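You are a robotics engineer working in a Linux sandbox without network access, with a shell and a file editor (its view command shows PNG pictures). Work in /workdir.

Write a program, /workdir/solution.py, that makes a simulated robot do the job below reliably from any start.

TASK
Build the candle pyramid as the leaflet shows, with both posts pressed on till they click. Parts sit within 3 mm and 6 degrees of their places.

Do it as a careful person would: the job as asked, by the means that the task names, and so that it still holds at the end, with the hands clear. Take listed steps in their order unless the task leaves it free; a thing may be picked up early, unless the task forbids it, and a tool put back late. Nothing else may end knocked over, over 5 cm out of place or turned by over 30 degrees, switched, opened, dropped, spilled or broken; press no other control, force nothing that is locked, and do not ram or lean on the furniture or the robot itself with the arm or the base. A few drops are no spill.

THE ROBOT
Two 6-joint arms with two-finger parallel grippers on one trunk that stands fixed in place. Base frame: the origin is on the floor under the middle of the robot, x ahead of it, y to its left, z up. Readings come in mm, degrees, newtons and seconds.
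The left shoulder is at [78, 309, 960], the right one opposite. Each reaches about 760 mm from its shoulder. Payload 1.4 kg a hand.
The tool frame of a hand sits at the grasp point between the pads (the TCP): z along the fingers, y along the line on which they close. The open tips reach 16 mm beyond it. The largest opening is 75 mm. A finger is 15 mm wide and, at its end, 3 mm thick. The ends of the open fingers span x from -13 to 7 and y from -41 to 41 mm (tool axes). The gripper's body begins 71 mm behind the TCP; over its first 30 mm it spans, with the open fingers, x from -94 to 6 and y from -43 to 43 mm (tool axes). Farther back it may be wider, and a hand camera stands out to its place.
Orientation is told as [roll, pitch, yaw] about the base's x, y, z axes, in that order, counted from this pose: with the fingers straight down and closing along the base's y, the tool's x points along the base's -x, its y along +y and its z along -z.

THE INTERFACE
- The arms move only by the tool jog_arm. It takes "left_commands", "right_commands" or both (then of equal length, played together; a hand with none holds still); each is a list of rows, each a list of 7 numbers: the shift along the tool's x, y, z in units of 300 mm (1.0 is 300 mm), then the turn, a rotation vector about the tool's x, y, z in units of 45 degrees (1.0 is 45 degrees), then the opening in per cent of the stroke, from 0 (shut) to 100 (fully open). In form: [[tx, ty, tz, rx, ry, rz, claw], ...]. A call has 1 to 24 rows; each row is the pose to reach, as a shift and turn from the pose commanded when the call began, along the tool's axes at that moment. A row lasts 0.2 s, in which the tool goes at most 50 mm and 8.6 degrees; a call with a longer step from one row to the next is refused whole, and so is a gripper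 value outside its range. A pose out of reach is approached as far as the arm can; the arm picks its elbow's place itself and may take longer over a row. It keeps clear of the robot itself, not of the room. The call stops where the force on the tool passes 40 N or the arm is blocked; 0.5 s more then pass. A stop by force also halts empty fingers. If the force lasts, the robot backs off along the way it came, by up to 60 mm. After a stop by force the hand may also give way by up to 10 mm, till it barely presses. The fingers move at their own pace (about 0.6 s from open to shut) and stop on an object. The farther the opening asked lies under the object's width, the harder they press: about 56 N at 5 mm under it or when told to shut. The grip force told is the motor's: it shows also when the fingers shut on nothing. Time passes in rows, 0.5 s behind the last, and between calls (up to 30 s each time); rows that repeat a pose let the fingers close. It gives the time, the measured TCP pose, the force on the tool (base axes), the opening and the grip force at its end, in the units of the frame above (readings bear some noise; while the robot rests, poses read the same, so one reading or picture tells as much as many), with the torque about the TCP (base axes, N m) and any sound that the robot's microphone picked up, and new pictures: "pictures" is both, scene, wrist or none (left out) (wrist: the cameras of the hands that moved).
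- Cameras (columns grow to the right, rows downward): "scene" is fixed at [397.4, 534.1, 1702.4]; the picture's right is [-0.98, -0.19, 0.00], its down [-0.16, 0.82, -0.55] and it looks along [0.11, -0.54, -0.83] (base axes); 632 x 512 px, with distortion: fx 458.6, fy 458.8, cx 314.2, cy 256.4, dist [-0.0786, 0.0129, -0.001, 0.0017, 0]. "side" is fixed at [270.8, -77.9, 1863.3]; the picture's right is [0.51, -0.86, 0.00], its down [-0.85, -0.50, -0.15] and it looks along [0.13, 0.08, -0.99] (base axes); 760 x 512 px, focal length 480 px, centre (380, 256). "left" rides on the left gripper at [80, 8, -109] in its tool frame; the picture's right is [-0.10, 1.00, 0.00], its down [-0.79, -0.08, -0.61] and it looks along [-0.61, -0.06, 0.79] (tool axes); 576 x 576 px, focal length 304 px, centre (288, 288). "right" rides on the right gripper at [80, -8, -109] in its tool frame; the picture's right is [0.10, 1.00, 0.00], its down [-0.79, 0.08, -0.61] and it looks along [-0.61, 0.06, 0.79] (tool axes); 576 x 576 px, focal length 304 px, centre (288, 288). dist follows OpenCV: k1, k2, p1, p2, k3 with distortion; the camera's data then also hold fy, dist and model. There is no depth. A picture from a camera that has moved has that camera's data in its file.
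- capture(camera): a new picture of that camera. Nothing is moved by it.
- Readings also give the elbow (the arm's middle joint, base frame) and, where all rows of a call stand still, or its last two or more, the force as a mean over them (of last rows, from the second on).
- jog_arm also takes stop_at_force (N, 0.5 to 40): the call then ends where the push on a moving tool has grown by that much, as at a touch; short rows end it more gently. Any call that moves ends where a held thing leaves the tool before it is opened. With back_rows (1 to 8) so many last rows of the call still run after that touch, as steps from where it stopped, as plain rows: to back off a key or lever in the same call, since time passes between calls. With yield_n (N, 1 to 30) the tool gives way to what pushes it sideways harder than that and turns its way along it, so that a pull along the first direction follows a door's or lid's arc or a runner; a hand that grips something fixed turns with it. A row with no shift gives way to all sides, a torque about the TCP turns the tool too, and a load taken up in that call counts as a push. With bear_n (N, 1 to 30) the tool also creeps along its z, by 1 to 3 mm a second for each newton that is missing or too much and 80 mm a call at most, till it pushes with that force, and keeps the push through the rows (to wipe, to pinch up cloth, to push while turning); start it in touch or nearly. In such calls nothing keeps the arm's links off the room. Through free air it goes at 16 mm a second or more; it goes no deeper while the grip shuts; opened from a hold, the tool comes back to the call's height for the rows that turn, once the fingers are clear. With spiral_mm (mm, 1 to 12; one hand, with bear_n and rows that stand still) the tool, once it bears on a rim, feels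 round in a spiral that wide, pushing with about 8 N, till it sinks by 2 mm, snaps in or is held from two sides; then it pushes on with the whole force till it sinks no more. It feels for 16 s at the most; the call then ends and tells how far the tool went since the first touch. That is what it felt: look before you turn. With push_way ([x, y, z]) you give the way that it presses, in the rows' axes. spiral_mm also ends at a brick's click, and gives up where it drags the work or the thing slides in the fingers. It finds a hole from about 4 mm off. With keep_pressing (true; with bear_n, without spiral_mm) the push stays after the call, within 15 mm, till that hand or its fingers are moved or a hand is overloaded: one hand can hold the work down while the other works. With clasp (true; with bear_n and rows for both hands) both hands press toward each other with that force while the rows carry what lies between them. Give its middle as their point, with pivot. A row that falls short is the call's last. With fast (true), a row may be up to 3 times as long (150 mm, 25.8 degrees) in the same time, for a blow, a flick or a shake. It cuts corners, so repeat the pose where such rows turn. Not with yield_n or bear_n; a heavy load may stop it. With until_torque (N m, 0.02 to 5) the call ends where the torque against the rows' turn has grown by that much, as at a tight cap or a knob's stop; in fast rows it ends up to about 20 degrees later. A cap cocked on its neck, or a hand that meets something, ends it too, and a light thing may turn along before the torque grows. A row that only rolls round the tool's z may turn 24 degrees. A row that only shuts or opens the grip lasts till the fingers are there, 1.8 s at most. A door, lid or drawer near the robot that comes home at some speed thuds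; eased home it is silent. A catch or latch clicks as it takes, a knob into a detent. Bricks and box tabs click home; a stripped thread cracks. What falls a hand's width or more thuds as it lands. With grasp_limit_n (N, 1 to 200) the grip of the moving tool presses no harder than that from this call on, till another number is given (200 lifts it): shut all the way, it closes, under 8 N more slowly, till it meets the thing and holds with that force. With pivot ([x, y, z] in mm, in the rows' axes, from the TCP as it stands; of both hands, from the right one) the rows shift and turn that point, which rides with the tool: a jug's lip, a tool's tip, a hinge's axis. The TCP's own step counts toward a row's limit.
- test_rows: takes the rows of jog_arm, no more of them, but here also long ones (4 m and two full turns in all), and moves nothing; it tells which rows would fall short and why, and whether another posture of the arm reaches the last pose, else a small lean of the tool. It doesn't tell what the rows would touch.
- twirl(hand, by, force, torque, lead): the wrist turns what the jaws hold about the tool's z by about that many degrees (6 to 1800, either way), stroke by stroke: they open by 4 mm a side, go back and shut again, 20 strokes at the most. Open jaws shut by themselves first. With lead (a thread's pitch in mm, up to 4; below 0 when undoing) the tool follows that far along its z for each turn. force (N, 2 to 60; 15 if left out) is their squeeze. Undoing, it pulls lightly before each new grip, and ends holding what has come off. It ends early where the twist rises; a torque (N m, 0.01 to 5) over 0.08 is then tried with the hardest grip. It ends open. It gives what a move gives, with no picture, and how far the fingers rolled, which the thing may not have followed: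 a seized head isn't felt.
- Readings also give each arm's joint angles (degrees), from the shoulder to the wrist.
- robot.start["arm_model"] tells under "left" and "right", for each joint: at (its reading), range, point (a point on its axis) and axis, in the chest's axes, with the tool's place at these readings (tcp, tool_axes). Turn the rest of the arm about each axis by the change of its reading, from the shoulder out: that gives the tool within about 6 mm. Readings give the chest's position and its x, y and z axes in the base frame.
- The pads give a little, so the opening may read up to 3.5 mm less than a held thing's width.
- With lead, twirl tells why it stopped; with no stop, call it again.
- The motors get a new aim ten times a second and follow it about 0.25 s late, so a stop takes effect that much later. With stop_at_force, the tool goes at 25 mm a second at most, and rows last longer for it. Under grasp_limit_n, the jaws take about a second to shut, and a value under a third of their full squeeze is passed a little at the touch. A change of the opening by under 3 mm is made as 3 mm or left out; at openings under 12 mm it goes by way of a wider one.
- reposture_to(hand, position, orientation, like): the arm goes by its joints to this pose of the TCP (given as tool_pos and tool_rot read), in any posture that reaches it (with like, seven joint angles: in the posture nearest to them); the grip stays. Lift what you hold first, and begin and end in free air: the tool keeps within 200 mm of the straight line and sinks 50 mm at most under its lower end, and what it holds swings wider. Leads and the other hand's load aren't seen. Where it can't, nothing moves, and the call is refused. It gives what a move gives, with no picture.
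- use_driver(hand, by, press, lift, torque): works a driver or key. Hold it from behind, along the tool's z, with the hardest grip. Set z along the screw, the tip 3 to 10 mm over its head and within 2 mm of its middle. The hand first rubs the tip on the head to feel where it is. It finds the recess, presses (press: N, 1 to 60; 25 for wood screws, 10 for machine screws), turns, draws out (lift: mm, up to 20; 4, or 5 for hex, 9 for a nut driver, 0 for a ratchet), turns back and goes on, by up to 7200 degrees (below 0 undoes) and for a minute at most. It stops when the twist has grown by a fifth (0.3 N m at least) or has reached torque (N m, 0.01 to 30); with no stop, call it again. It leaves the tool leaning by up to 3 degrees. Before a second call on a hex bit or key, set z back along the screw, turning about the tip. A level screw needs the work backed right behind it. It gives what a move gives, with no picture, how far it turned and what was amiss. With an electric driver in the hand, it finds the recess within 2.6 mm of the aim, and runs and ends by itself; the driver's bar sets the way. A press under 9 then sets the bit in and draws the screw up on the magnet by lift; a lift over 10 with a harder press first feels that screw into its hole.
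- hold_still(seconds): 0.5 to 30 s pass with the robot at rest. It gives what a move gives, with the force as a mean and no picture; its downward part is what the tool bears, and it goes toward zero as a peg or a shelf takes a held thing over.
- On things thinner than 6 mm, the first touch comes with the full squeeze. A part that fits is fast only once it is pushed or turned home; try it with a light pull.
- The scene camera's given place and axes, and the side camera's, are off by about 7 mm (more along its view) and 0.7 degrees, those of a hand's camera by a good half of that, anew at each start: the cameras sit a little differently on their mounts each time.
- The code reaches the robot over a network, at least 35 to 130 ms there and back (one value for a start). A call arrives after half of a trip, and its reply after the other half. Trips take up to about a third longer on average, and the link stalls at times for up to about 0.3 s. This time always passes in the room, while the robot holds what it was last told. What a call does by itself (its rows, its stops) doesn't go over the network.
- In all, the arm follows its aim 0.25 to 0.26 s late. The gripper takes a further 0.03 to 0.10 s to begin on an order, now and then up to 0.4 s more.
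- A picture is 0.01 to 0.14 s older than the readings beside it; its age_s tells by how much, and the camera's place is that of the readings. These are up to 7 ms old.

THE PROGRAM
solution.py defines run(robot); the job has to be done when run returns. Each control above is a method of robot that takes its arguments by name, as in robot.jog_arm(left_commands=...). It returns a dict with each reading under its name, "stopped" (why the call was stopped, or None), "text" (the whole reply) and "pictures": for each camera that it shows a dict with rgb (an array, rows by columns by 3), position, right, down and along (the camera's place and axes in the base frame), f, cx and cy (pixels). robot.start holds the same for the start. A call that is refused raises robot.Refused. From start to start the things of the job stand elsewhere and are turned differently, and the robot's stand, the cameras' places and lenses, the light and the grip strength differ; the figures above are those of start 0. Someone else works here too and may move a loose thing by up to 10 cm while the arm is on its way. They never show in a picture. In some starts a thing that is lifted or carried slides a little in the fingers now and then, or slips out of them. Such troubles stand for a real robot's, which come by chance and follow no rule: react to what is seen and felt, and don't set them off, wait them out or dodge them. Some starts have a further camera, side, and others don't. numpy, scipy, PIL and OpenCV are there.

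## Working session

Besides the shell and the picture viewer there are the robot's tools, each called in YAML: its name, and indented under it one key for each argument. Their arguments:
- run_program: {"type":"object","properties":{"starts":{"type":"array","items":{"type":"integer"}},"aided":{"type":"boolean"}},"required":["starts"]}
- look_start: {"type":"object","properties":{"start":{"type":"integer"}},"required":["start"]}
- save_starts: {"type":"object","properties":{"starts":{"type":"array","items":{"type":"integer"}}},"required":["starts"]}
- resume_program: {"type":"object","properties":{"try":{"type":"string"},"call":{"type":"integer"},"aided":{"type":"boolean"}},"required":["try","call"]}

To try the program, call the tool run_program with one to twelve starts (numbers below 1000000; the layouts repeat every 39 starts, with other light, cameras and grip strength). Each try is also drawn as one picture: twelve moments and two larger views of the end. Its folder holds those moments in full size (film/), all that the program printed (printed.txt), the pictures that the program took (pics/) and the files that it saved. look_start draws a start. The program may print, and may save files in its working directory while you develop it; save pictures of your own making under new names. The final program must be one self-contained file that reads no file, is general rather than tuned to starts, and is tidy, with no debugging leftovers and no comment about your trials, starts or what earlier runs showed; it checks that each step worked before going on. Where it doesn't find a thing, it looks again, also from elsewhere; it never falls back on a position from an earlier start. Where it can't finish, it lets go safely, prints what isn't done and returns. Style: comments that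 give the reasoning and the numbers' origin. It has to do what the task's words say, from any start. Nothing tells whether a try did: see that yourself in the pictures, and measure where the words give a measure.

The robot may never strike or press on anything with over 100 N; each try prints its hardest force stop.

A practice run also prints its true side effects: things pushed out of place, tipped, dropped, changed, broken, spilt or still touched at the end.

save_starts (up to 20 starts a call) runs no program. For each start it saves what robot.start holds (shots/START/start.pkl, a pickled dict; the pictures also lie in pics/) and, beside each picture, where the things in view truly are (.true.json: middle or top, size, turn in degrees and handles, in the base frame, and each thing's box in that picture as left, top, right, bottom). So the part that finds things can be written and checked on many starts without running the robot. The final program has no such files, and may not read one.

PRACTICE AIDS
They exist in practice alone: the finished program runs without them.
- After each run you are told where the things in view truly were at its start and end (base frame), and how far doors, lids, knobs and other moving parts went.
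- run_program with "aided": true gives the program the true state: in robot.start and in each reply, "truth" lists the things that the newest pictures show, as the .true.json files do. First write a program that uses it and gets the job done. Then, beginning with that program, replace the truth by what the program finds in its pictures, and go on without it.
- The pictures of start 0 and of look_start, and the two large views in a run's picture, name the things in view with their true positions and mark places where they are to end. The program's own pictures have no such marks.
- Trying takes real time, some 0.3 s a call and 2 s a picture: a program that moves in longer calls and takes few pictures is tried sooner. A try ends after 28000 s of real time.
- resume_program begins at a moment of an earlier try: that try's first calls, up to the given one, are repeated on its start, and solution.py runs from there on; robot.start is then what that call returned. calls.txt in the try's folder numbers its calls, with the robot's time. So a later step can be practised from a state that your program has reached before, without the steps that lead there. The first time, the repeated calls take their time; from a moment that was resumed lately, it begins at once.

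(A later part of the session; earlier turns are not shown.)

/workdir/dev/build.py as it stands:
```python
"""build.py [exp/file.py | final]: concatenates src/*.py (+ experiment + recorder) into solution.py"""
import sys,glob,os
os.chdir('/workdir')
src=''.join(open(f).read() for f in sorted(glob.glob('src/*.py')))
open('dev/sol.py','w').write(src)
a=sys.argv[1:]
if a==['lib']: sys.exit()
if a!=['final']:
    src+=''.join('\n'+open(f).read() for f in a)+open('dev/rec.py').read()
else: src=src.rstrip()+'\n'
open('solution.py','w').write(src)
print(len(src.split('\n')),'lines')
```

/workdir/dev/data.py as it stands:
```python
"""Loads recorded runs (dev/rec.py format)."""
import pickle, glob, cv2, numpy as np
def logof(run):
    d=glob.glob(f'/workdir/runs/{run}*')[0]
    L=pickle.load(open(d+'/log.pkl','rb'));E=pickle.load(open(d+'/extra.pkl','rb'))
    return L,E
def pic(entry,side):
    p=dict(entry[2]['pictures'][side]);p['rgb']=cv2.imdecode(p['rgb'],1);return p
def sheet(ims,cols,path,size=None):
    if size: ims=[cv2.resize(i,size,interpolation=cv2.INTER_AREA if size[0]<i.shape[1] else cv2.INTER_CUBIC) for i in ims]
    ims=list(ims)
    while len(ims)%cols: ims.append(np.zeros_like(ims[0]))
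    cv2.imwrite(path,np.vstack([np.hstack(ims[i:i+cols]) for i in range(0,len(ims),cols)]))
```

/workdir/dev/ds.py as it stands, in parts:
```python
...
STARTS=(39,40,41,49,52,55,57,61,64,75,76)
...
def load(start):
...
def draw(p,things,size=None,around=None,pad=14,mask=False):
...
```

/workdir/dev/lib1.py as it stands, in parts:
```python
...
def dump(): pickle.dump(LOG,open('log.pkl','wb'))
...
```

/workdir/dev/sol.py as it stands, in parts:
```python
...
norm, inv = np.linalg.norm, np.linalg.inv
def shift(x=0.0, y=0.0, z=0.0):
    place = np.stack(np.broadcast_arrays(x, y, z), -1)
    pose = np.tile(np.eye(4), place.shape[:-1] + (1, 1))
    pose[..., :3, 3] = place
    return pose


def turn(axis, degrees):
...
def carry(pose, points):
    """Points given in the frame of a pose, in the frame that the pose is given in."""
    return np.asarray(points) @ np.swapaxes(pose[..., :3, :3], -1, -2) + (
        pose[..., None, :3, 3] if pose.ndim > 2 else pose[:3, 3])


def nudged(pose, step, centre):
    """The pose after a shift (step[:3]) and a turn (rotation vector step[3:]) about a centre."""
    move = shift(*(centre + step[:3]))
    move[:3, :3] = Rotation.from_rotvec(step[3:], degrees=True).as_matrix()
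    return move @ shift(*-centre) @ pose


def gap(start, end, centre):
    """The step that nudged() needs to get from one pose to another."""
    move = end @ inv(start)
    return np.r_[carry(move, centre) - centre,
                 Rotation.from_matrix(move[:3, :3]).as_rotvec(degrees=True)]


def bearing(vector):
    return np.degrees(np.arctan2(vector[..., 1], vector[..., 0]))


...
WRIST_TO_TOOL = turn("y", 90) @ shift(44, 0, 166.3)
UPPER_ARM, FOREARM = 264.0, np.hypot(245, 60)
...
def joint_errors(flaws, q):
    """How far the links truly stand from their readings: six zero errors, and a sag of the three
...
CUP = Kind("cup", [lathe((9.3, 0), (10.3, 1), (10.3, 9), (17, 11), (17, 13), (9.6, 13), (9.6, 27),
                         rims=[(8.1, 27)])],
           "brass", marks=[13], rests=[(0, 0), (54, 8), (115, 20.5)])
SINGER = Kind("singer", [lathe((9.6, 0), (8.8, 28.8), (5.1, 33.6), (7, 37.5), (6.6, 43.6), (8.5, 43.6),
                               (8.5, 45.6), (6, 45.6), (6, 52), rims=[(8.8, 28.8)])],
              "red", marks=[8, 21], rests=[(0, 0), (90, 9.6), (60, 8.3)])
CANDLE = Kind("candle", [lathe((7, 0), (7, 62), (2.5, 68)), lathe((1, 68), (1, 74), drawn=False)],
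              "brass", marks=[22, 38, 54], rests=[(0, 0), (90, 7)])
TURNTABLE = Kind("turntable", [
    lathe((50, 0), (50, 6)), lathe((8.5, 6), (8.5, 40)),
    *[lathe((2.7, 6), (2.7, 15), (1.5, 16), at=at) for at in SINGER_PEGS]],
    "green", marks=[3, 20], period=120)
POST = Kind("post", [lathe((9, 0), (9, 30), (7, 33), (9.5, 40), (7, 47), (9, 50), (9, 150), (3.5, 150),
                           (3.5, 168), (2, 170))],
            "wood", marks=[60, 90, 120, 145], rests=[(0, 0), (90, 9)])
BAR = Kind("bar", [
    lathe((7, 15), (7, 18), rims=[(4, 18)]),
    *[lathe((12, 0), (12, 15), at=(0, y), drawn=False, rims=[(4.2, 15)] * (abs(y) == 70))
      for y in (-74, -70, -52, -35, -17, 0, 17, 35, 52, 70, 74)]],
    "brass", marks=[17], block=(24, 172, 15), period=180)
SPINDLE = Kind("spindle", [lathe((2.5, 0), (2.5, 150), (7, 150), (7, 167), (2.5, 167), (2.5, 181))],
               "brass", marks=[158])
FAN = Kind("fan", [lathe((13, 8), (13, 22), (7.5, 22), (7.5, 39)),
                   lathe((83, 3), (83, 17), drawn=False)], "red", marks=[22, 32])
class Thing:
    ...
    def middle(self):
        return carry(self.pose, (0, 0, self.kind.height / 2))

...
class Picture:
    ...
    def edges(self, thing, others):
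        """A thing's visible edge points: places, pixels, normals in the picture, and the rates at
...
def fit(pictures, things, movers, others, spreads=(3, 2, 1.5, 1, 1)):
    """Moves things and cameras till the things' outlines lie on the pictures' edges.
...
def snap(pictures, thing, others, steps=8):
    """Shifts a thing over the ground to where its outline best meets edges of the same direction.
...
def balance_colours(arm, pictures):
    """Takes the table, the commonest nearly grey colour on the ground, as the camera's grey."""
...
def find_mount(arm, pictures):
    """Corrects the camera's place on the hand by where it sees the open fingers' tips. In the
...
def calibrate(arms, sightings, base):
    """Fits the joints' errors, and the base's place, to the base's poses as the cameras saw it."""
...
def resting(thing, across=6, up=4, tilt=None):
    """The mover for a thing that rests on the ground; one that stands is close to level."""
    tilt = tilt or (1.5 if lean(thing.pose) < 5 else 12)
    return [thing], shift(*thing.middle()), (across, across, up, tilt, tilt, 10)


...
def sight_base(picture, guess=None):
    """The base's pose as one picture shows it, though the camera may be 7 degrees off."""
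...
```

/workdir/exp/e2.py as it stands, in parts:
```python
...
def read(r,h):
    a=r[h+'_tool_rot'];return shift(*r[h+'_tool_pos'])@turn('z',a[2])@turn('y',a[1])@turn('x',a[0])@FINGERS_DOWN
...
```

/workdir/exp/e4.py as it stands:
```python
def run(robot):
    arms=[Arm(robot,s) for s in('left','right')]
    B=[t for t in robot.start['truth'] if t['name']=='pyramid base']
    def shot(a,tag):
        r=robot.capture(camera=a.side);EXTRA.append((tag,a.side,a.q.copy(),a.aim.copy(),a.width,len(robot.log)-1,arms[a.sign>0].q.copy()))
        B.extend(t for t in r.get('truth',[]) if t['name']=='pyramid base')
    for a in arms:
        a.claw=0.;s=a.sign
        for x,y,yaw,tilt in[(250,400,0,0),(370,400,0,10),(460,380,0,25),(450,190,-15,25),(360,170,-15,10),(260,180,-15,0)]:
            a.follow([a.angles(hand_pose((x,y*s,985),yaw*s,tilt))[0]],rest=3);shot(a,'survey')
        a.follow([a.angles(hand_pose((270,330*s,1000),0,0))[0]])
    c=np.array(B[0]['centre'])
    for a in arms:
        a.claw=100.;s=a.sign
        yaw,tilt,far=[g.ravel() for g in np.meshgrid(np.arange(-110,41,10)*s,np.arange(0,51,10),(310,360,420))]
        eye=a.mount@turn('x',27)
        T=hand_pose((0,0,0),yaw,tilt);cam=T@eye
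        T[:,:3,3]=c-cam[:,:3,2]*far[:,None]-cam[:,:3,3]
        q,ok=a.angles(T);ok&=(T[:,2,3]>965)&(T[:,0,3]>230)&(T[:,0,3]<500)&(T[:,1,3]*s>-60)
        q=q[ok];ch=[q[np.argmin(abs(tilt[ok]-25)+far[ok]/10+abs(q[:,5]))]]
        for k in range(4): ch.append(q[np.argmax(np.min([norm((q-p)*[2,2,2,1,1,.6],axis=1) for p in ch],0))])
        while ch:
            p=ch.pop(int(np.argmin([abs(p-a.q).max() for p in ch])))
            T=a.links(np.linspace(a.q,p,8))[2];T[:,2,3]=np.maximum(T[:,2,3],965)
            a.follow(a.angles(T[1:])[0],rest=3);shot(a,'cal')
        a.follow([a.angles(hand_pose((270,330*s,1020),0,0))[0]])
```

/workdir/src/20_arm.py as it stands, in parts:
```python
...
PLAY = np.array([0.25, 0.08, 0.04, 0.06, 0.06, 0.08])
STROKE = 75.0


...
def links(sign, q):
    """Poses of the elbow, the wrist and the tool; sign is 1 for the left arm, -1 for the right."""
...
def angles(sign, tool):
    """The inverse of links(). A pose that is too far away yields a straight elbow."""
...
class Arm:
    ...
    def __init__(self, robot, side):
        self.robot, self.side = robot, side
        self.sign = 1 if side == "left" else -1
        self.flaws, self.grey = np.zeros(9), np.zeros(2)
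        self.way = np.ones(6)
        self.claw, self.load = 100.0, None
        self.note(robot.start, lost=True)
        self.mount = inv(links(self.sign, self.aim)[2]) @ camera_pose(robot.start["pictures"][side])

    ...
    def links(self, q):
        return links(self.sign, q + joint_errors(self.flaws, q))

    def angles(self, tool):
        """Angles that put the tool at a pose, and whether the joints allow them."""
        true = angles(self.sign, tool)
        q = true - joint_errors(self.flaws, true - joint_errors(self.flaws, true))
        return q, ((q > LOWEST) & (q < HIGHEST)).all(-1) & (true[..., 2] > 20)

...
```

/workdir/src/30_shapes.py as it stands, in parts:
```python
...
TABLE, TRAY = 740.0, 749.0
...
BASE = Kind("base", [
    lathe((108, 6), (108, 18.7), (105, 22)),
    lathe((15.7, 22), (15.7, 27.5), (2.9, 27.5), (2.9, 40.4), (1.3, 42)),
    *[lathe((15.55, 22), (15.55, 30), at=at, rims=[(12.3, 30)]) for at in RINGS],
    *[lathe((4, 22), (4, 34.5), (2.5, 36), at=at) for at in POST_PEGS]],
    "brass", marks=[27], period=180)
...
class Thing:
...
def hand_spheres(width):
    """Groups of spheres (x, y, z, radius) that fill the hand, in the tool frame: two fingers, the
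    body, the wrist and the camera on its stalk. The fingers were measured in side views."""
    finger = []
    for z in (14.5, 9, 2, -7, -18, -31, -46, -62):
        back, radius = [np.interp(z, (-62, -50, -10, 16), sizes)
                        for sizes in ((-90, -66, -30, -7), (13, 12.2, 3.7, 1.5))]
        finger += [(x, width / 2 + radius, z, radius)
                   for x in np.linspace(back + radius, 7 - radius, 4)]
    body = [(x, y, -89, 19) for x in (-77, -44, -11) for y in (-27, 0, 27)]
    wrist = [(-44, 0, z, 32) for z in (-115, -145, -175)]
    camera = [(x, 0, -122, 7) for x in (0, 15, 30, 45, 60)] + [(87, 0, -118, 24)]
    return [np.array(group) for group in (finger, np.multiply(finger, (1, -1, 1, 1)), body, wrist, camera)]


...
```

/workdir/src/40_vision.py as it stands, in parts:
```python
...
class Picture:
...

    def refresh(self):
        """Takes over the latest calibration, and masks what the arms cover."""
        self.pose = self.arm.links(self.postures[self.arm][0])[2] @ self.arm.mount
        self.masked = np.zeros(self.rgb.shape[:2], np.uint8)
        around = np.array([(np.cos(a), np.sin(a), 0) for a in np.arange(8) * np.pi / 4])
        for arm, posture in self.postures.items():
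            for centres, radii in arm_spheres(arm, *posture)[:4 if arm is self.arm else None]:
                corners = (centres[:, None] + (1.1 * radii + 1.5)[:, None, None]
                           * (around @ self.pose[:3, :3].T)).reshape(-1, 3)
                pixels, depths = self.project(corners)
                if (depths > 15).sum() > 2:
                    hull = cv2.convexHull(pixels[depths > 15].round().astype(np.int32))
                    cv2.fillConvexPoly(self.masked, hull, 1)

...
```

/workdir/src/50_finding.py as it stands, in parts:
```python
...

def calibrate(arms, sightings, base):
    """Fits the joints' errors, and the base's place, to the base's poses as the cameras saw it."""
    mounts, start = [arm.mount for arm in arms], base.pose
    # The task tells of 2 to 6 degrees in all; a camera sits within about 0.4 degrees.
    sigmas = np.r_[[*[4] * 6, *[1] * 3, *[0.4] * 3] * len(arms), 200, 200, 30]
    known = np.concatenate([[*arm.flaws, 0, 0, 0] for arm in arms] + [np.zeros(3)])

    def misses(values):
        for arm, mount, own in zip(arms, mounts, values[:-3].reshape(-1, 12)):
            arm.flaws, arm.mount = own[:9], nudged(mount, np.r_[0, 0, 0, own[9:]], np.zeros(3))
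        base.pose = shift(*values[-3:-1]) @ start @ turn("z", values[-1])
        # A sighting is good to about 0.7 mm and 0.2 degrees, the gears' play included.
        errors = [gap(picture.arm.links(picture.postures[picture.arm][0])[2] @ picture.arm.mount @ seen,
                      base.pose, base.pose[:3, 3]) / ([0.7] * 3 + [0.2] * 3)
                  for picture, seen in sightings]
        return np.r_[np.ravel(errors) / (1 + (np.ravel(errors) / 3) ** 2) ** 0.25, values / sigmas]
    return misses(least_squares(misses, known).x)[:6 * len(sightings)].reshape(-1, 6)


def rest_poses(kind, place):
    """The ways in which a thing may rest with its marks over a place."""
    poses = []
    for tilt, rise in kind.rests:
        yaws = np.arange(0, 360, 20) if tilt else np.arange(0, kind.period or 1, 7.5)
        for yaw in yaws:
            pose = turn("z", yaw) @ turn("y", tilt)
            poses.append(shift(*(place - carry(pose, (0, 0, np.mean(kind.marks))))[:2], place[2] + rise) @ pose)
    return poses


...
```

View /workdir/v/a.png

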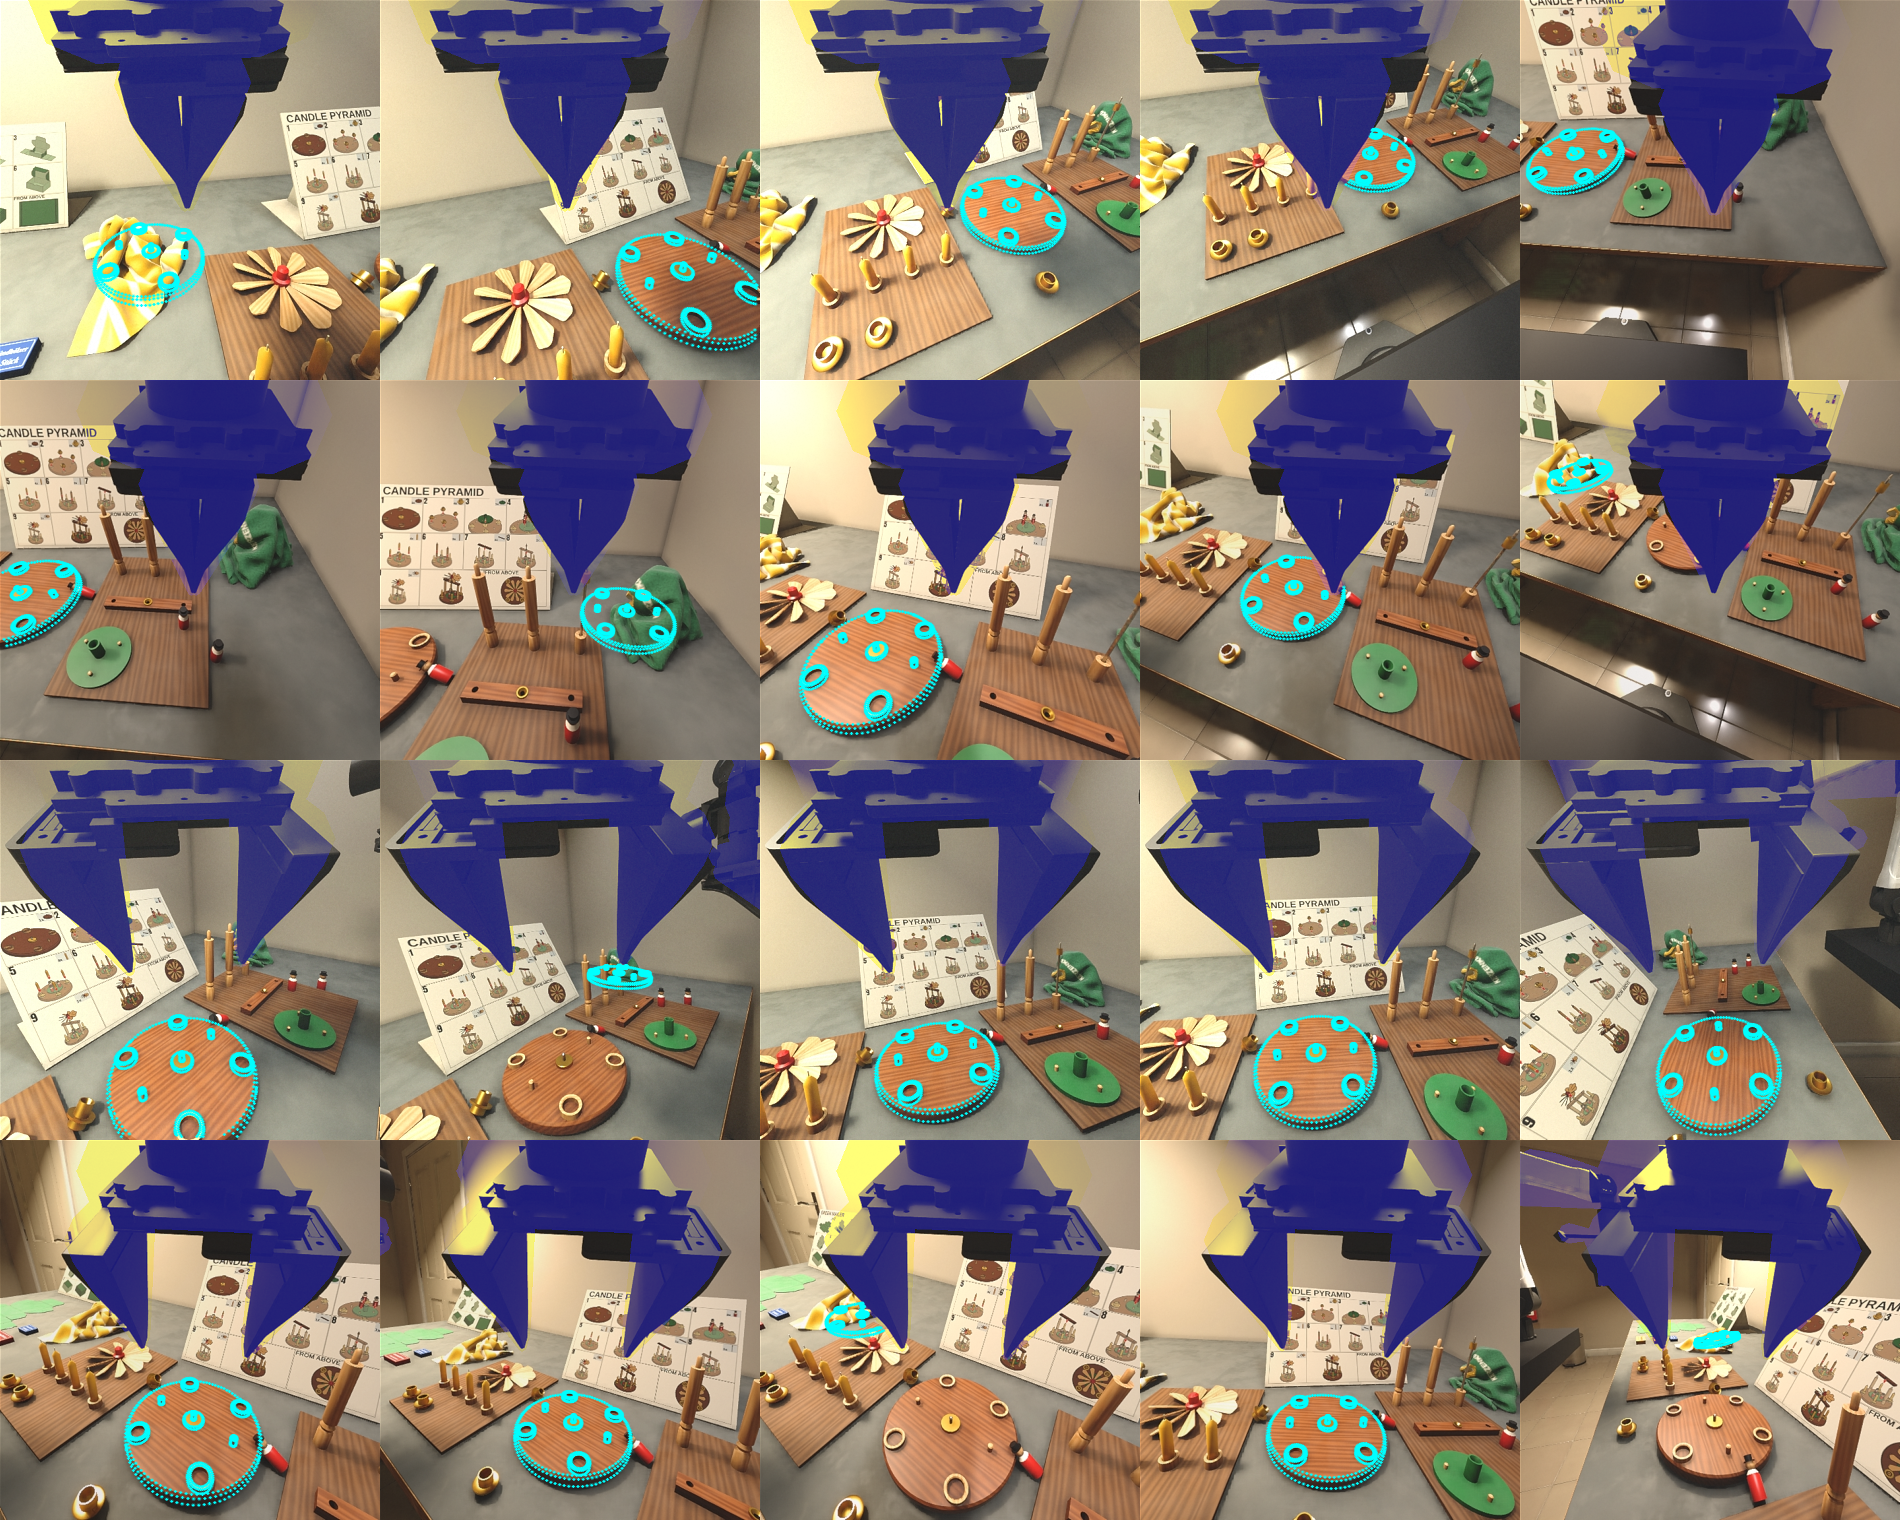

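```bash
cd /workdir && python - <<'E'
s=open('src/40_vision.py').read()
s=s.replace("(1.1 * radii + 1.5)","(1.25 * radii + 1.2)")
open('src/40_vision.py','w').write(s)
s=open('src/30_shapes.py').read()
s=s.replace("(x, y, -89, 19) for x in (-77, -44, -11) for y in (-27, 0, 27)","(x, y, -85, 20) for x in (-77, -44, -11) for y in (-27, 0, 27)")
open('src/30_shapes.py','w').write(s)
E
python dev/build.py lib; cd dev; cat > b3.py <<'E'
from ds import *
import sys,time,pickle
for s in map(int,sys.argv[1:]):
    arms,P,T=load(s);o=[];t0=time.time()
    for a in arms: find_mount(a,[p for p in P if p.arm is a and p.tag=='cal'])
    for p in P:p.refresh()
    for a in arms: balance_colours(a,[p for p in P if p.arm is a and p.tag=='survey'])
    base=None;S=[]
    def add(p,b):
        global base
        if b.score<.5: return
        if base is None: base=Thing(BASE,shift(*b.pose[:2,3],TABLE)@turn('z',bearing(b.pose[:,0])))
        if b.pose[:3,0]@base.pose[:3,0]<0: b.pose=b.pose@turn('z',180)
        S.append((p,inv(p.pose)@b.pose))
    for p in P: add(p,sight_base(p))
    n=len(S);calibrate(arms,S,base)
    for p in P:
        p.refresh()
        if not any(p is x for x,_ in S): add(p,sight_base(p,base.pose))
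    e=calibrate(arms,S,base)*([.7]*3+[.2]*3)
    tb=[t for t in T if t['name']=='pyramid base'][0]
    print(s,n,len(S),'rms',e.std(0),'base err',base.pose[:2,3]-tb['centre'][:2],round((bearing(base.pose[:,0])-tb['yaw']+180)%180-90,1),round(time.time()-t0))
    for a in arms: print('    ',a.flaws)
    pickle.dump(([(a.flaws,a.mount,a.grey) for a in arms],base.pose,{P.index(p):x for p,x in S}),open(f'cal_{s}.pkl','wb'))
E
(python b3.py 39 40 41 49 52 55 > /tmp/o1 &  python b3.py 57 61 64 75 76 > /tmp/o2; wait); cat /tmp/o1 /tmp/o2
```

```text
39 16 19 rms [0.67 0.94 0.67 0.28 0.09 0.15] base err [-8.82 -1.29] -0.6 15
     [ 1.53  0.03 -1.04  1.64  3.29 -1.67  0.4   0.58  0.33]
     [-0.68  0.27 -0.86  3.03 -0.93 -1.23  0.38  0.42  0.62]
40 14 15 rms [0.66 0.97 0.91 0.27 0.17 0.08] base err [10.43 -5.41] -1.1 11
     [ 1.53 -0.61 -1.76 -2.13  1.47 -1.98  1.14  1.04  0.25]
     [-0.65 -1.02 -0.03 -1.5   0.23 -3.69  1.33  0.18  0.49]
41 14 18 rms [0.71 0.76 1.1  0.29 0.1  0.12] base err [-6.63  9.86] 1.6 11
     [-1.87 -0.77  1.21  2.01 -0.33 -1.22  0.94 -0.23  0.89]
     [ 1.36 -1.15 -0.31 -1.58 -1.71 -2.81  1.45  0.5   0.66]
49 10 18 rms [0.57 0.81 0.91 0.28 0.11 0.11] base err [-5.74  2.86] 1.3 18
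     [-0.47 -0.73  0.48  1.92  1.14  5.    0.66  0.27  0.71]
     [ 1.39 -0.81  0.44 -0.14  1.97 -2.63  0.77 -0.21  0.75]
52 13 16 rms [0.57 0.67 0.89 0.18 0.11 0.07] base err [-3.04 -2.64] -0.9 17
     [ 0.99 -0.85 -1.04  0.03  2.05  3.2   1.6   1.1   0.71]
     [-1.13 -0.82  0.37  0.88 -0.59  3.17  1.    0.13  0.62]
55 11 15 rms [0.68 0.72 0.9  0.23 0.11 0.11] base err [-1.43  8.66] 2.0 14
     [-1.08 -1.34  0.5   1.58  1.57  0.28  2.1   0.74  1.15]
     [ 2.12 -1.1  -0.45 -1.86  1.32  1.64  1.43  0.45  0.39]
57 16 19 rms [0.71 1.16 0.71 0.29 0.1  1.52] base err [3.82 2.04] 0.4 14
     [ 0.11  0.2  -1.14  0.22  0.54 -4.38  0.56  0.14  0.47]
     [-0.91 -0.2  -1.64 -0.27 -3.11 -0.28  0.78  1.05  0.62]
61 15 19 rms [0.71 0.96 0.96 0.31 0.11 0.11] base err [  4.03 -15.35] -1.9 16
     [ 1.22  0.35 -1.58 -2.55 -0.95 -0.98  0.48  0.38  0.6 ]
     [-2.21 -0.4  -0.71  1.33 -0.02  1.25  0.76  0.56  0.46]
64 12 15 rms [0.6  0.76 0.53 0.16 0.13 0.11] base err [  5.58 -16.74] -4.3 13
     [ 4.46 -0.02 -1.41 -3.41  3.77 -1.61  0.11  0.57  0.02]
     [-3.04  0.02 -0.51  4.07  1.16  1.34  0.9   1.14  0.45]
75 9 18 rms [0.63 0.93 1.1  0.22 0.14 0.14] base err [-3.42 -4.15] -0.2 14
     [ 0.46 -0.65  0.38  0.45  0.21  2.28  0.79 -0.47  0.96]
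     [-0.93 -1.07  0.49  1.6   0.07  3.92  1.52  0.14  1.26]
76 14 17 rms [0.58 0.57 0.97 0.19 0.41 0.14] base err [-0.1  19.39] 1.5 14
     [-3.17  0.74 -1.13  3.14 -2.6  -0.72  0.43  0.38  1.3 ]
     [ 0.81  0.68 -2.05 -1.37 -2.88 -0.39  0.17  0.83  0.94]
```

```bash
cd /workdir/dev; cat >> ds.py <<'E'
import pickle
def loadcal(s):
    arms,P,T=load(s);A,bp,S=pickle.load(open(f'/workdir/dev/cal_{s}.pkl','rb'))
    for a,(f,m,g) in zip(arms,A): a.flaws,a.mount,a.grey=f,m,g
    for p in P:p.refresh()
    return arms,P,T,Thing(BASE,bp),[(P[i],x) for i,x in S.items()]
E
cat > b4.py <<'E'
from ds import *
D=[]
for s in STARTS:
    arms,P,T,base,S=loadcal(s);tb=[t for t in T if t['name']=='pyramid base'][0]
    y=tb['yaw']+90;y+=round((bearing(base.pose[:,0])-y)/180)*180
    for a in arms: D.append((s,a.sign,a.mount,shift(*tb['centre'][:2],740)@turn('z',y),np.array([p.postures[a][0] for p,x in S if p.arm is a]),np.array([x for p,x in S if p.arm is a])))
pickle.dump(D,open('b4.pkl','wb'))
E
python b4.py; cat > b5.py <<'E'
from ds import *
D=pickle.load(open('b4.pkl','rb'))
def L2(sign,q,x):
    q=np.moveaxis(q+joint_errors(x[:9],q),-1,0)
    root=nudged(shift(60,300*sign,960),x[15:21],np.array([60,300*sign,960]))
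    e=root@turn("z",-sign*q[0])@shift(20)@turn('x',x[24])@turn("y",q[1])@shift(z=UPPER_ARM+x[21])@turn("y",q[2]-90)
    w=e@shift(245+x[22],0,60)@turn('x',x[25])@turn("y",q[3])
    return w@shift(74+x[23])@turn("z",sign*(q[4]-90))@turn("x",-sign*q[5])@WRIST_TO_TOOL
names=dict(plain=[],mount=[12,13,14],root=[15,16,17],tilt=[18,19],length=[21,22,23],twist=[24,25],mt=[12,13,14,18,19])
for name,idx in names.items():
    sg=np.full(26,1e-3);sg[:6]=4;sg[6:9]=1;sg[9:12]=.4;sg[idx]=5;R=[];X=[];C=0
    for s,sign,mount,B,Q,seen in D:
        def res(x,pr=1):
            T=L2(sign,Q,x)@nudged(mount,np.r_[x[12:15],x[9:12]],np.zeros(3))@seen
            e=np.array([gap(t,B,B[:3,3]) for t in T])
            z=(e/([.7]*3+[.2]*3)).ravel()
            return np.r_[z/(1+(z/3)**2)**.25,x/sg] if pr else e
        r=least_squares(res,np.zeros(26),x_scale=sg);R.append(res(r.x,0));X.append(r.x);C+=r.cost
    R=np.concatenate(R);X=np.array(X)
    print(name,round(C),np.median(abs(R),0)*1.48,'mean',X.mean(0)[[6,7,8]+idx],'sd',X.std(0)[[6,7,8]+idx])
E
python b5.py
```

```text
plain 2211 [1.02 1.48 0.89 0.3  0.27 0.2 ] mean [0.73 0.4  0.69] sd [1.73 0.69 0.45]
mount 1794 [0.9  1.12 0.86 0.28 0.21 0.17] mean [ 0.65  0.34  0.58 -0.16 -0.43 -2.3 ] sd [1.05 0.78 0.45 3.6  2.34 2.79]
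root 1324 [0.62 0.79 0.63 0.29 0.24 0.09] mean [ 0.91  0.46  0.66  0.95 -0.78 -0.32] sd [ 0.46  0.4   0.2  10.15  3.58  2.25]
tilt 1804 [0.96 1.26 0.52 0.19 0.23 0.19] mean [ 0.68  0.11  0.49 -0.09 -0.8 ] sd [1.59 0.48 0.48 0.39 0.65]
length 2026 [0.88 1.51 0.8  0.32 0.22 0.2 ] mean [ 0.68  0.37  0.58 -0.64 -0.12 -1.75] sd [0.76 0.8  0.57 1.48 5.83 2.78]
twist 2111 [0.95 1.49 0.98 0.28 0.26 0.2 ] mean [ 0.76  0.35  0.68 -0.05  0.06] sd [1.73 0.74 0.56 0.75 0.57]
mt 1391 [0.85 0.72 0.51 0.16 0.15 0.14] mean [ 0.65  0.14  0.36 -0.38 -0.42 -1.83 -0.06 -0.77] sd [0.84 0.73 0.34 3.49 1.87 2.51 0.43 0.64]
```

```bash
cd /workdir/dev; cat > b5.py <<'E'
from ds import *
import sys
D=pickle.load(open('b4.pkl','rb'))
def L2(sign,q,x):
    q=np.moveaxis(q+joint_errors(x[:9],q),-1,0)
    root=nudged(shift(60,300*sign,960),x[15:21],np.array([60,300*sign,960]))
    e=root@turn("z",-sign*q[0])@shift(20)@turn('x',x[24])@turn("y",q[1])@shift(z=UPPER_ARM+x[21])@turn("y",q[2]-90)
    w=e@shift(245+x[22],0,60)@turn('x',x[25])@turn("y",q[3])
    return w@shift(74+x[23])@turn("z",sign*(q[4]-90))@turn("x",-sign*q[5])@WRIST_TO_TOOL
names=dict(level=[],plain=[],mount=[12,13,14],root=[15,16,17],tilt=[18,19],length=[21,22,23],twist=[24,25],mt=[12,13,14,18,19])
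for name in sys.argv[1:]:
    idx=names[name]
    sg=np.full(26,1e-3);sg[:6]=4;sg[6:9]=1;sg[9:12]=.4;sg[idx]=5;R=[];X=[];C=0;Bs=[]
    free=np.nonzero(sg>.01)[0];n=len(free);sb=np.array([30,30,10,3,3,5.]) if name!='level' else np.array([30,30,.001,.001,.001,5])
    for k in range(0,len(D),2):
        def res(v,pr=1):
            B=nudged(D[k][3],v[-6:],np.array([0,0,960.]));e=[]
            for j in(0,1):
                s,sign,mount,_,Q,seen=D[k+j];x=np.zeros(26);x[free]=v[j*n:j*n+n]
                T=L2(sign,Q,x)@nudged(mount,np.r_[x[12:15],x[9:12]],np.zeros(3))@seen
                M=B@inv(T);e.append(np.c_[(M@B[:,3])[:,:3]-B[:3,3],Rotation.from_matrix(M[:,:3,:3]).as_rotvec(degrees=True)])
            e=np.concatenate(e);z=(e/([.7]*3+[.2]*3)).ravel()
            return np.r_[z/(1+(z/3)**2)**.25,v/np.r_[sg[free],sg[free],sb]] if pr else e
        r=least_squares(res,np.zeros(2*n+6),x_scale=np.r_[sg[free],sg[free],sb]);R.append(res(r.x,0));X+=[r.x[:n],r.x[n:2*n]];C+=r.cost;Bs.append(r.x[-6:])
    R=np.concatenate(R);X=np.array(X)[:,[6,7,8]+list(range(12,n))]
    print(name,round(C),np.median(abs(R),0)*1.48,'mean',X.mean(0),'sd',X.std(0),'\n    base',np.mean(Bs,0),np.std(Bs,0))
    if name=='plain': print(np.array(Bs))
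E
python b5.py level plain mount root > /tmp/o1 & python b5.py tilt length twist > /tmp/o2; wait; cat /tmp/o1 /tmp/o2
```

```text
level 1305 [0.71 0.86 0.65 0.29 0.24 0.11] mean [0.9  0.44 0.66] sd [0.5  0.43 0.31] 
    base [-0.87  1.05  0.    0.    0.   -0.21] [5.16 4.81 0.   0.   0.   1.77]
plain 962 [0.63 0.69 0.41 0.09 0.1  0.12] mean [0.73 0.34 0.47] sd [0.35 0.25 0.31] 
    base [ 0.29  1.1   2.25  0.03  0.88 -0.2 ] [5.03 4.74 1.68 0.13 0.24 1.76]
[[-7.44  4.05  1.59  0.07  0.99 -0.5 ]
 [10.57  2.19 -1.   -0.16  0.74 -1.28]
 [-2.28 -0.42  4.44 -0.13  1.07  1.54]
 [-4.64 -6.35  1.8  -0.04  1.03  1.33]
 [-1.42  3.15  4.66  0.06  0.83 -0.75]
 [-0.68 -2.56  1.09 -0.16  0.9   2.04]
 [ 5.36 -2.44  1.18  0.21  0.91  0.3 ]
 [ 6.73  1.46  1.89  0.03  1.17 -1.69]
 [-1.51 12.37  1.99  0.22  0.51 -4.33]
 [-2.38 -2.93  4.77  0.07  1.16 -0.27]
 [ 0.91  3.61  2.29  0.12  0.38  1.45]]
mount 886 [0.5  0.46 0.33 0.09 0.09 0.09] mean [ 0.75  0.34  0.32 -0.25 -0.1  -2.09] sd [0.32 0.18 0.31 1.11 1.01 1.75] 
    base [-0.37  1.07  3.67  0.02  0.86 -0.18] [4.62 5.03 3.36 0.13 0.27 1.78]
root 924 [0.54 0.58 0.36 0.09 0.11 0.1 ] mean [ 0.72  0.39  0.41  0.   -0.01 -0.16] sd [0.29 0.23 0.19 0.66 1.7  1.81] 
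    base [-0.02  0.97  1.26  0.01  0.91 -0.15] [5.04 4.45 1.37 0.13 0.25 1.65]
tilt 893 [0.6  0.62 0.33 0.09 0.1  0.1 ] mean [ 0.68  0.26  0.41 -0.   -0.47] sd [0.32 0.31 0.2  0.58 0.34] 
    base [-0.06  1.01  0.68  0.01  0.3  -0.17] [5.06 4.51 1.39 0.43 0.14 1.8 ]
length 942 [0.53 0.66 0.37 0.09 0.09 0.12] mean [ 0.67  0.3   0.42 -0.75  0.14 -1.15] sd [0.31 0.24 0.26 0.92 1.22 1.57] 
    base [ 0.39  1.09  1.05  0.02  0.89 -0.21] [5.23 4.76 3.03 0.13 0.24 1.76]
twist 934 [0.61 0.63 0.35 0.09 0.11 0.11] mean [ 0.7   0.34  0.47 -0.    0.05] sd [0.39 0.27 0.3  0.33 0.27] 
    base [ 0.39  1.13  2.16  0.04  0.87 -0.19] [5.02 4.78 2.2  0.13 0.25 1.77]
```

```bash
cd /workdir && python - <<'E'
s=open('src/20_arm.py').read()
s=s.replace("self.flaws, self.grey = np.zeros(9), np.zeros(2)\n","self.flaws, self.trunk, self.grey = np.r_[np.zeros(6), SAG], np.eye(4), np.zeros(2)\n")
s=s.replace("        return links(self.sign, q + joint_errors(self.flaws, q))","        return [self.trunk @ link for link in links(self.sign, q + joint_errors(self.flaws, q))]")
s=s.replace("true = angles(self.sign, tool)","true = angles(self.sign, inv(self.trunk) @ tool)")
s=s.replace("STROKE = 75.0\n","SAG = np.array([0.7, 0.35, 0.45])  # degrees that the lifting joints give with the arm stretched out\nSTROKE = 75.0\n")
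open('src/20_arm.py','w').write(s)
s=open('src/50_finding.py').read()
a=s.index("def calibrate");b=s.index("def rest_poses")
s=s[:a]+'''def calibrate(arms, sightings, base):
    """Fits the joints' errors, the trunk's height and lean, and the base's place to the poses in
    which the cameras saw the base. The table is level, and its height is TABLE, by definition."""
    mounts, start = [arm.mount for arm in arms], base.pose
    # Expected values and their spread. The task tells of 2 to 6 degrees in all at the hand, and of
    # 0.4 degrees for a camera; the arms' weight leans the trunk forward by about a degree.
    usual = np.r_[[*np.zeros(6), *SAG, 0, 0, 0] * 2, 0, 0, -0.9, 0, 0, 0]
    sigmas = np.r_[[*[3] * 6, *[0.4] * 6] * 2, 8, 0.3, 0.4, 200, 200, 30]

    def misses(values):
        trunk = nudged(np.eye(4), np.r_[0, 0, values[24:27] * (1, 1, -1), 0], np.array([0, 0, 960]))
        for arm, mount, own in zip(arms, mounts, values[:24].reshape(2, 12)):
            arm.flaws, arm.trunk = own[:9], trunk
            arm.mount = nudged(mount, np.r_[0, 0, 0, own[9:]], np.zeros(3))
        base.pose = shift(*values[-3:-1]) @ start @ turn("z", values[-1])
        # A sighting is good to about 0.7 mm and 0.15 degrees, the gears' play included.
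        errors = np.ravel([gap(picture.reckoned() @ seen, base.pose, base.pose[:3, 3])
                           / ([0.7] * 3 + [0.15] * 3) for picture, seen in sightings])
        return np.r_[errors / (1 + (errors / 3) ** 2) ** 0.25, (values - usual) / sigmas]
    return misses(least_squares(misses, usual, x_scale=sigmas).x)[:-30].reshape(-1, 6)


'''+s[b:]
s=s.replace("0, 0, -0.9, 0, 0, 0]","0, 0, 0.9, 0, 0, 0]").replace("values[24:27] * (1, 1, -1)","values[24:27]").replace("leans the trunk forward by about a degree","leans the trunk by about a degree")
s=s.replace("0, 0, 0.9, 0, 0, 0]","0, 0, -0.9, 0, 0, 0]")
open('src/50_finding.py','w').write(s)
s=open('src/40_vision.py').read()
s=s.replace('''    def refresh(self):
''','''    def reckoned(self):
        return self.arm.links(self.postures[self.arm][0])[2] @ self.arm.mount

    def refresh(self):
''').replace("self.pose = self.arm.links(self.postures[self.arm][0])[2] @ self.arm.mount\n        self.masked","self.pose = self.reckoned()\n        self.masked")
open('src/40_vision.py','w').write(s)
E
python dev/build.py lib; cd dev; sed -i 's/(a.flaws,a.mount,a.grey) for/(a.flaws,a.mount,a.grey,a.trunk) for/; s/\[.2\]\*3)$/[.15]*3)/; s/    for a in arms: print.*/    print("   ",gap(np.eye(4),a.trunk if 0 else arms[0].trunk,np.array([0,0,960.])))/; s/e.std(0)/np.median(abs(e),0)*1.48,abs(e).max(0)/' b3.py; sed -i 's/for a,(f,m,g) in zip(arms,A): a.flaws,a.mount,a.grey=f,m,g/for a,x in zip(arms,A): a.flaws,a.mount,a.grey,a.trunk=x/' ds.py
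(python b3.py 39 40 41 49 52 55 > /tmp/o1 &  python b3.py 57 61 64 75 76 > /tmp/o2; wait); cat /tmp/o1 /tmp/o2
```

```text
39 17 19 rms [0.81 0.54 0.57 0.07 0.06 0.16] [1.09 1.59 0.9  0.16 0.17 0.21] base err [-8.03 -0.94] -0.5 14
    [ 0.    0.   -1.31 -0.08 -1.05  0.  ]
40 13 15 rms [1.06 1.06 0.46 0.22 0.18 0.11] [1.18 2.33 1.4  0.38 0.28 0.22] base err [11.77 -5.41] -1.3 13
    [ 0.    0.    0.78  0.09 -0.71  0.  ]
41 14 18 rms [0.78 0.76 0.39 0.1  0.13 0.09] [1.44 1.66 0.78 0.16 0.3  0.2 ] base err [-4.77 10.22] 1.5 13
    [ 0.    0.   -4.97  0.17 -1.07  0.  ]
49 12 18 rms [0.81 0.68 0.42 0.09 0.09 0.14] [ 7.18 34.4  19.71  2.89  1.63  2.16] base err [-4.27  5.92] 1.7 25
    [ 0.    0.   -3.6   0.08 -1.04  0.  ]
52 12 16 rms [0.59 0.43 0.44 0.07 0.14 0.09] [1.05 0.92 1.02 0.19 0.26 0.11] base err [-2.14 -1.89] -0.8 26
    [ 0.    0.   -4.45 -0.05 -0.82  0.  ]
55 11 15 rms [0.71 0.69 0.28 0.12 0.09 0.09] [2.38 1.05 0.58 0.3  0.2  0.12] base err [0.23 9.37] 2.0 23
    [ 0.    0.   -1.56  0.18 -0.92  0.  ]
57 13 19 rms [0.6  0.85 0.7  0.11 0.1  0.09] [1.78 1.7  1.37 0.33 0.26 0.23] base err [4.77 1.  ] 0.4 17
    [ 0.    0.   -1.98 -0.31 -1.14  0.  ]
61 15 18 rms [0.6  0.53 0.3  0.07 0.1  0.11] [1.66 1.03 1.31 0.53 0.17 0.15] base err [  4.83 -13.64] -1.7 16
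    [ 0.    0.   -1.98 -0.03 -1.19  0.  ]
64 11 15 rms [0.61 0.69 0.44 0.16 0.09 0.06] [1.66 1.37 0.89 0.23 0.22 0.23] base err [  5.84 -16.86] -4.3 16
    [ 0.    0.   -1.68 -0.28 -0.52  0.  ]
75 12 18 rms [0.77 0.8  0.55 0.07 0.1  0.14] [1.55 1.63 1.92 0.15 0.27 0.24] base err [-2.15 -4.9 ] -0.2 26
    [ 0.    0.   -5.2  -0.08 -1.14  0.  ]
76 13 17 rms [0.52 0.84 0.61 0.1  0.07 0.11] [1.73 0.87 3.   0.43 1.36 0.24] base err [-0.06 19.09] 1.5 24
    [ 0.    0.   -2.72 -0.08 -0.45  0.  ]
```

```bash
cd /workdir/dev; cat >> ds.py <<'E'
NAMES={'brass candle cup':CUP,'pyramid candle':CANDLE,'turntable':TURNTABLE,'carol singer':SINGER,'cross bar':BAR,'spindle':SPINDLE,'fan wheel':FAN,'turned post':POST}
def truths(T,base):
    """true things in the calibrated frame: (kind, middle, yaw, tilt)"""
    tb=[t for t in T if t['name']=='pyramid base'][0];y=tb['yaw']+90;y+=round((bearing(base.pose[:,0])-y)/180)*180
    G=base.pose@inv(shift(*tb['centre'][:2],740)@turn('z',y));o=[]
    for t in T:
        if t['name'] in NAMES: o.append((NAMES[t['name']],carry(G,t['centre']),t['yaw']+bearing(G[:,0]),t.get('tilt',0)))
        if t['name']=='spindle':
            for d in(80,166): o.append((POST,carry(G@shift(*t['centre'])@turn('z',t['yaw']+90),(0,d,-5)),0,0))
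    k=[]
    for x in o:
        if not any(y[0] is x[0] and norm(y[1]-x[1])<12 for y in k): k.append(x)
    return k
def nearest(P,t,n=3,things=()):
    c=[(len(p.edges(t,things)[0])/norm(p.pose[:3,3]-t.middle())**1.5,i) for i,p in enumerate(P)]
    return [P[i] for v,i in sorted(c)[::-1][:n] if v>0]
E
cat > b6.py <<'E'
from ds import *
import sys
ims=[]
for s in (41,52):
    arms,P,T,base,S=loadcal(s)
    for p,x in S: p.pose=base.pose@inv(x)
    for kind in (TURNTABLE,POST,BAR,SPINDLE,FAN,CANDLE):
        k,m,yaw,tilt=[x for x in truths(T,base) if x[0] is kind][0]
        t=Thing(k,shift(m[0],m[1],749)@turn('z',yaw+90));Q=nearest(P,t,3)
        if k is TURNTABLE: t=max([Thing(k,t.pose@turn('z',a)) for a in range(0,120,10)],key=lambda t:snap(Q,t,[],2));print(bearing(t.pose[:,0])-yaw)
        snap(Q,t,[],3);fit(Q,[t],[resting(t,3,.3)],[]);print(k.name,t.pose[:3,3]-m,round(t.score,2))
        ims.append(draw(Q[0],[t],480,t,8))
sheet(ims,4,'../v/a.png')
E
python b6.py
```

```text
150.0
turntable [  1.02  -0.22 -19.59] 0.6
post [ -0.73   6.46 -84.5 ] 0.39
bar [-0.08  0.03 -9.29] 0.44
spindle [ -2.1    1.96 -89.8 ] 0.41
fan [ -4.67   0.79 -19.01] 0.37
candle [ -0.43   0.68 -36.98] 0.46
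150.0
turntable [  1.14  -0.48 -19.7 ] 0.74
post [ -0.38   7.45 -84.86] 0.31
bar [ 0.81  1.12 -9.  ] 0.73
spindle [  1.03   2.1  -90.15] 0.5
fan [ -3.28   0.58 -18.99] 0.35
candle [ -2.76  -0.25 -36.76] 0.33
```

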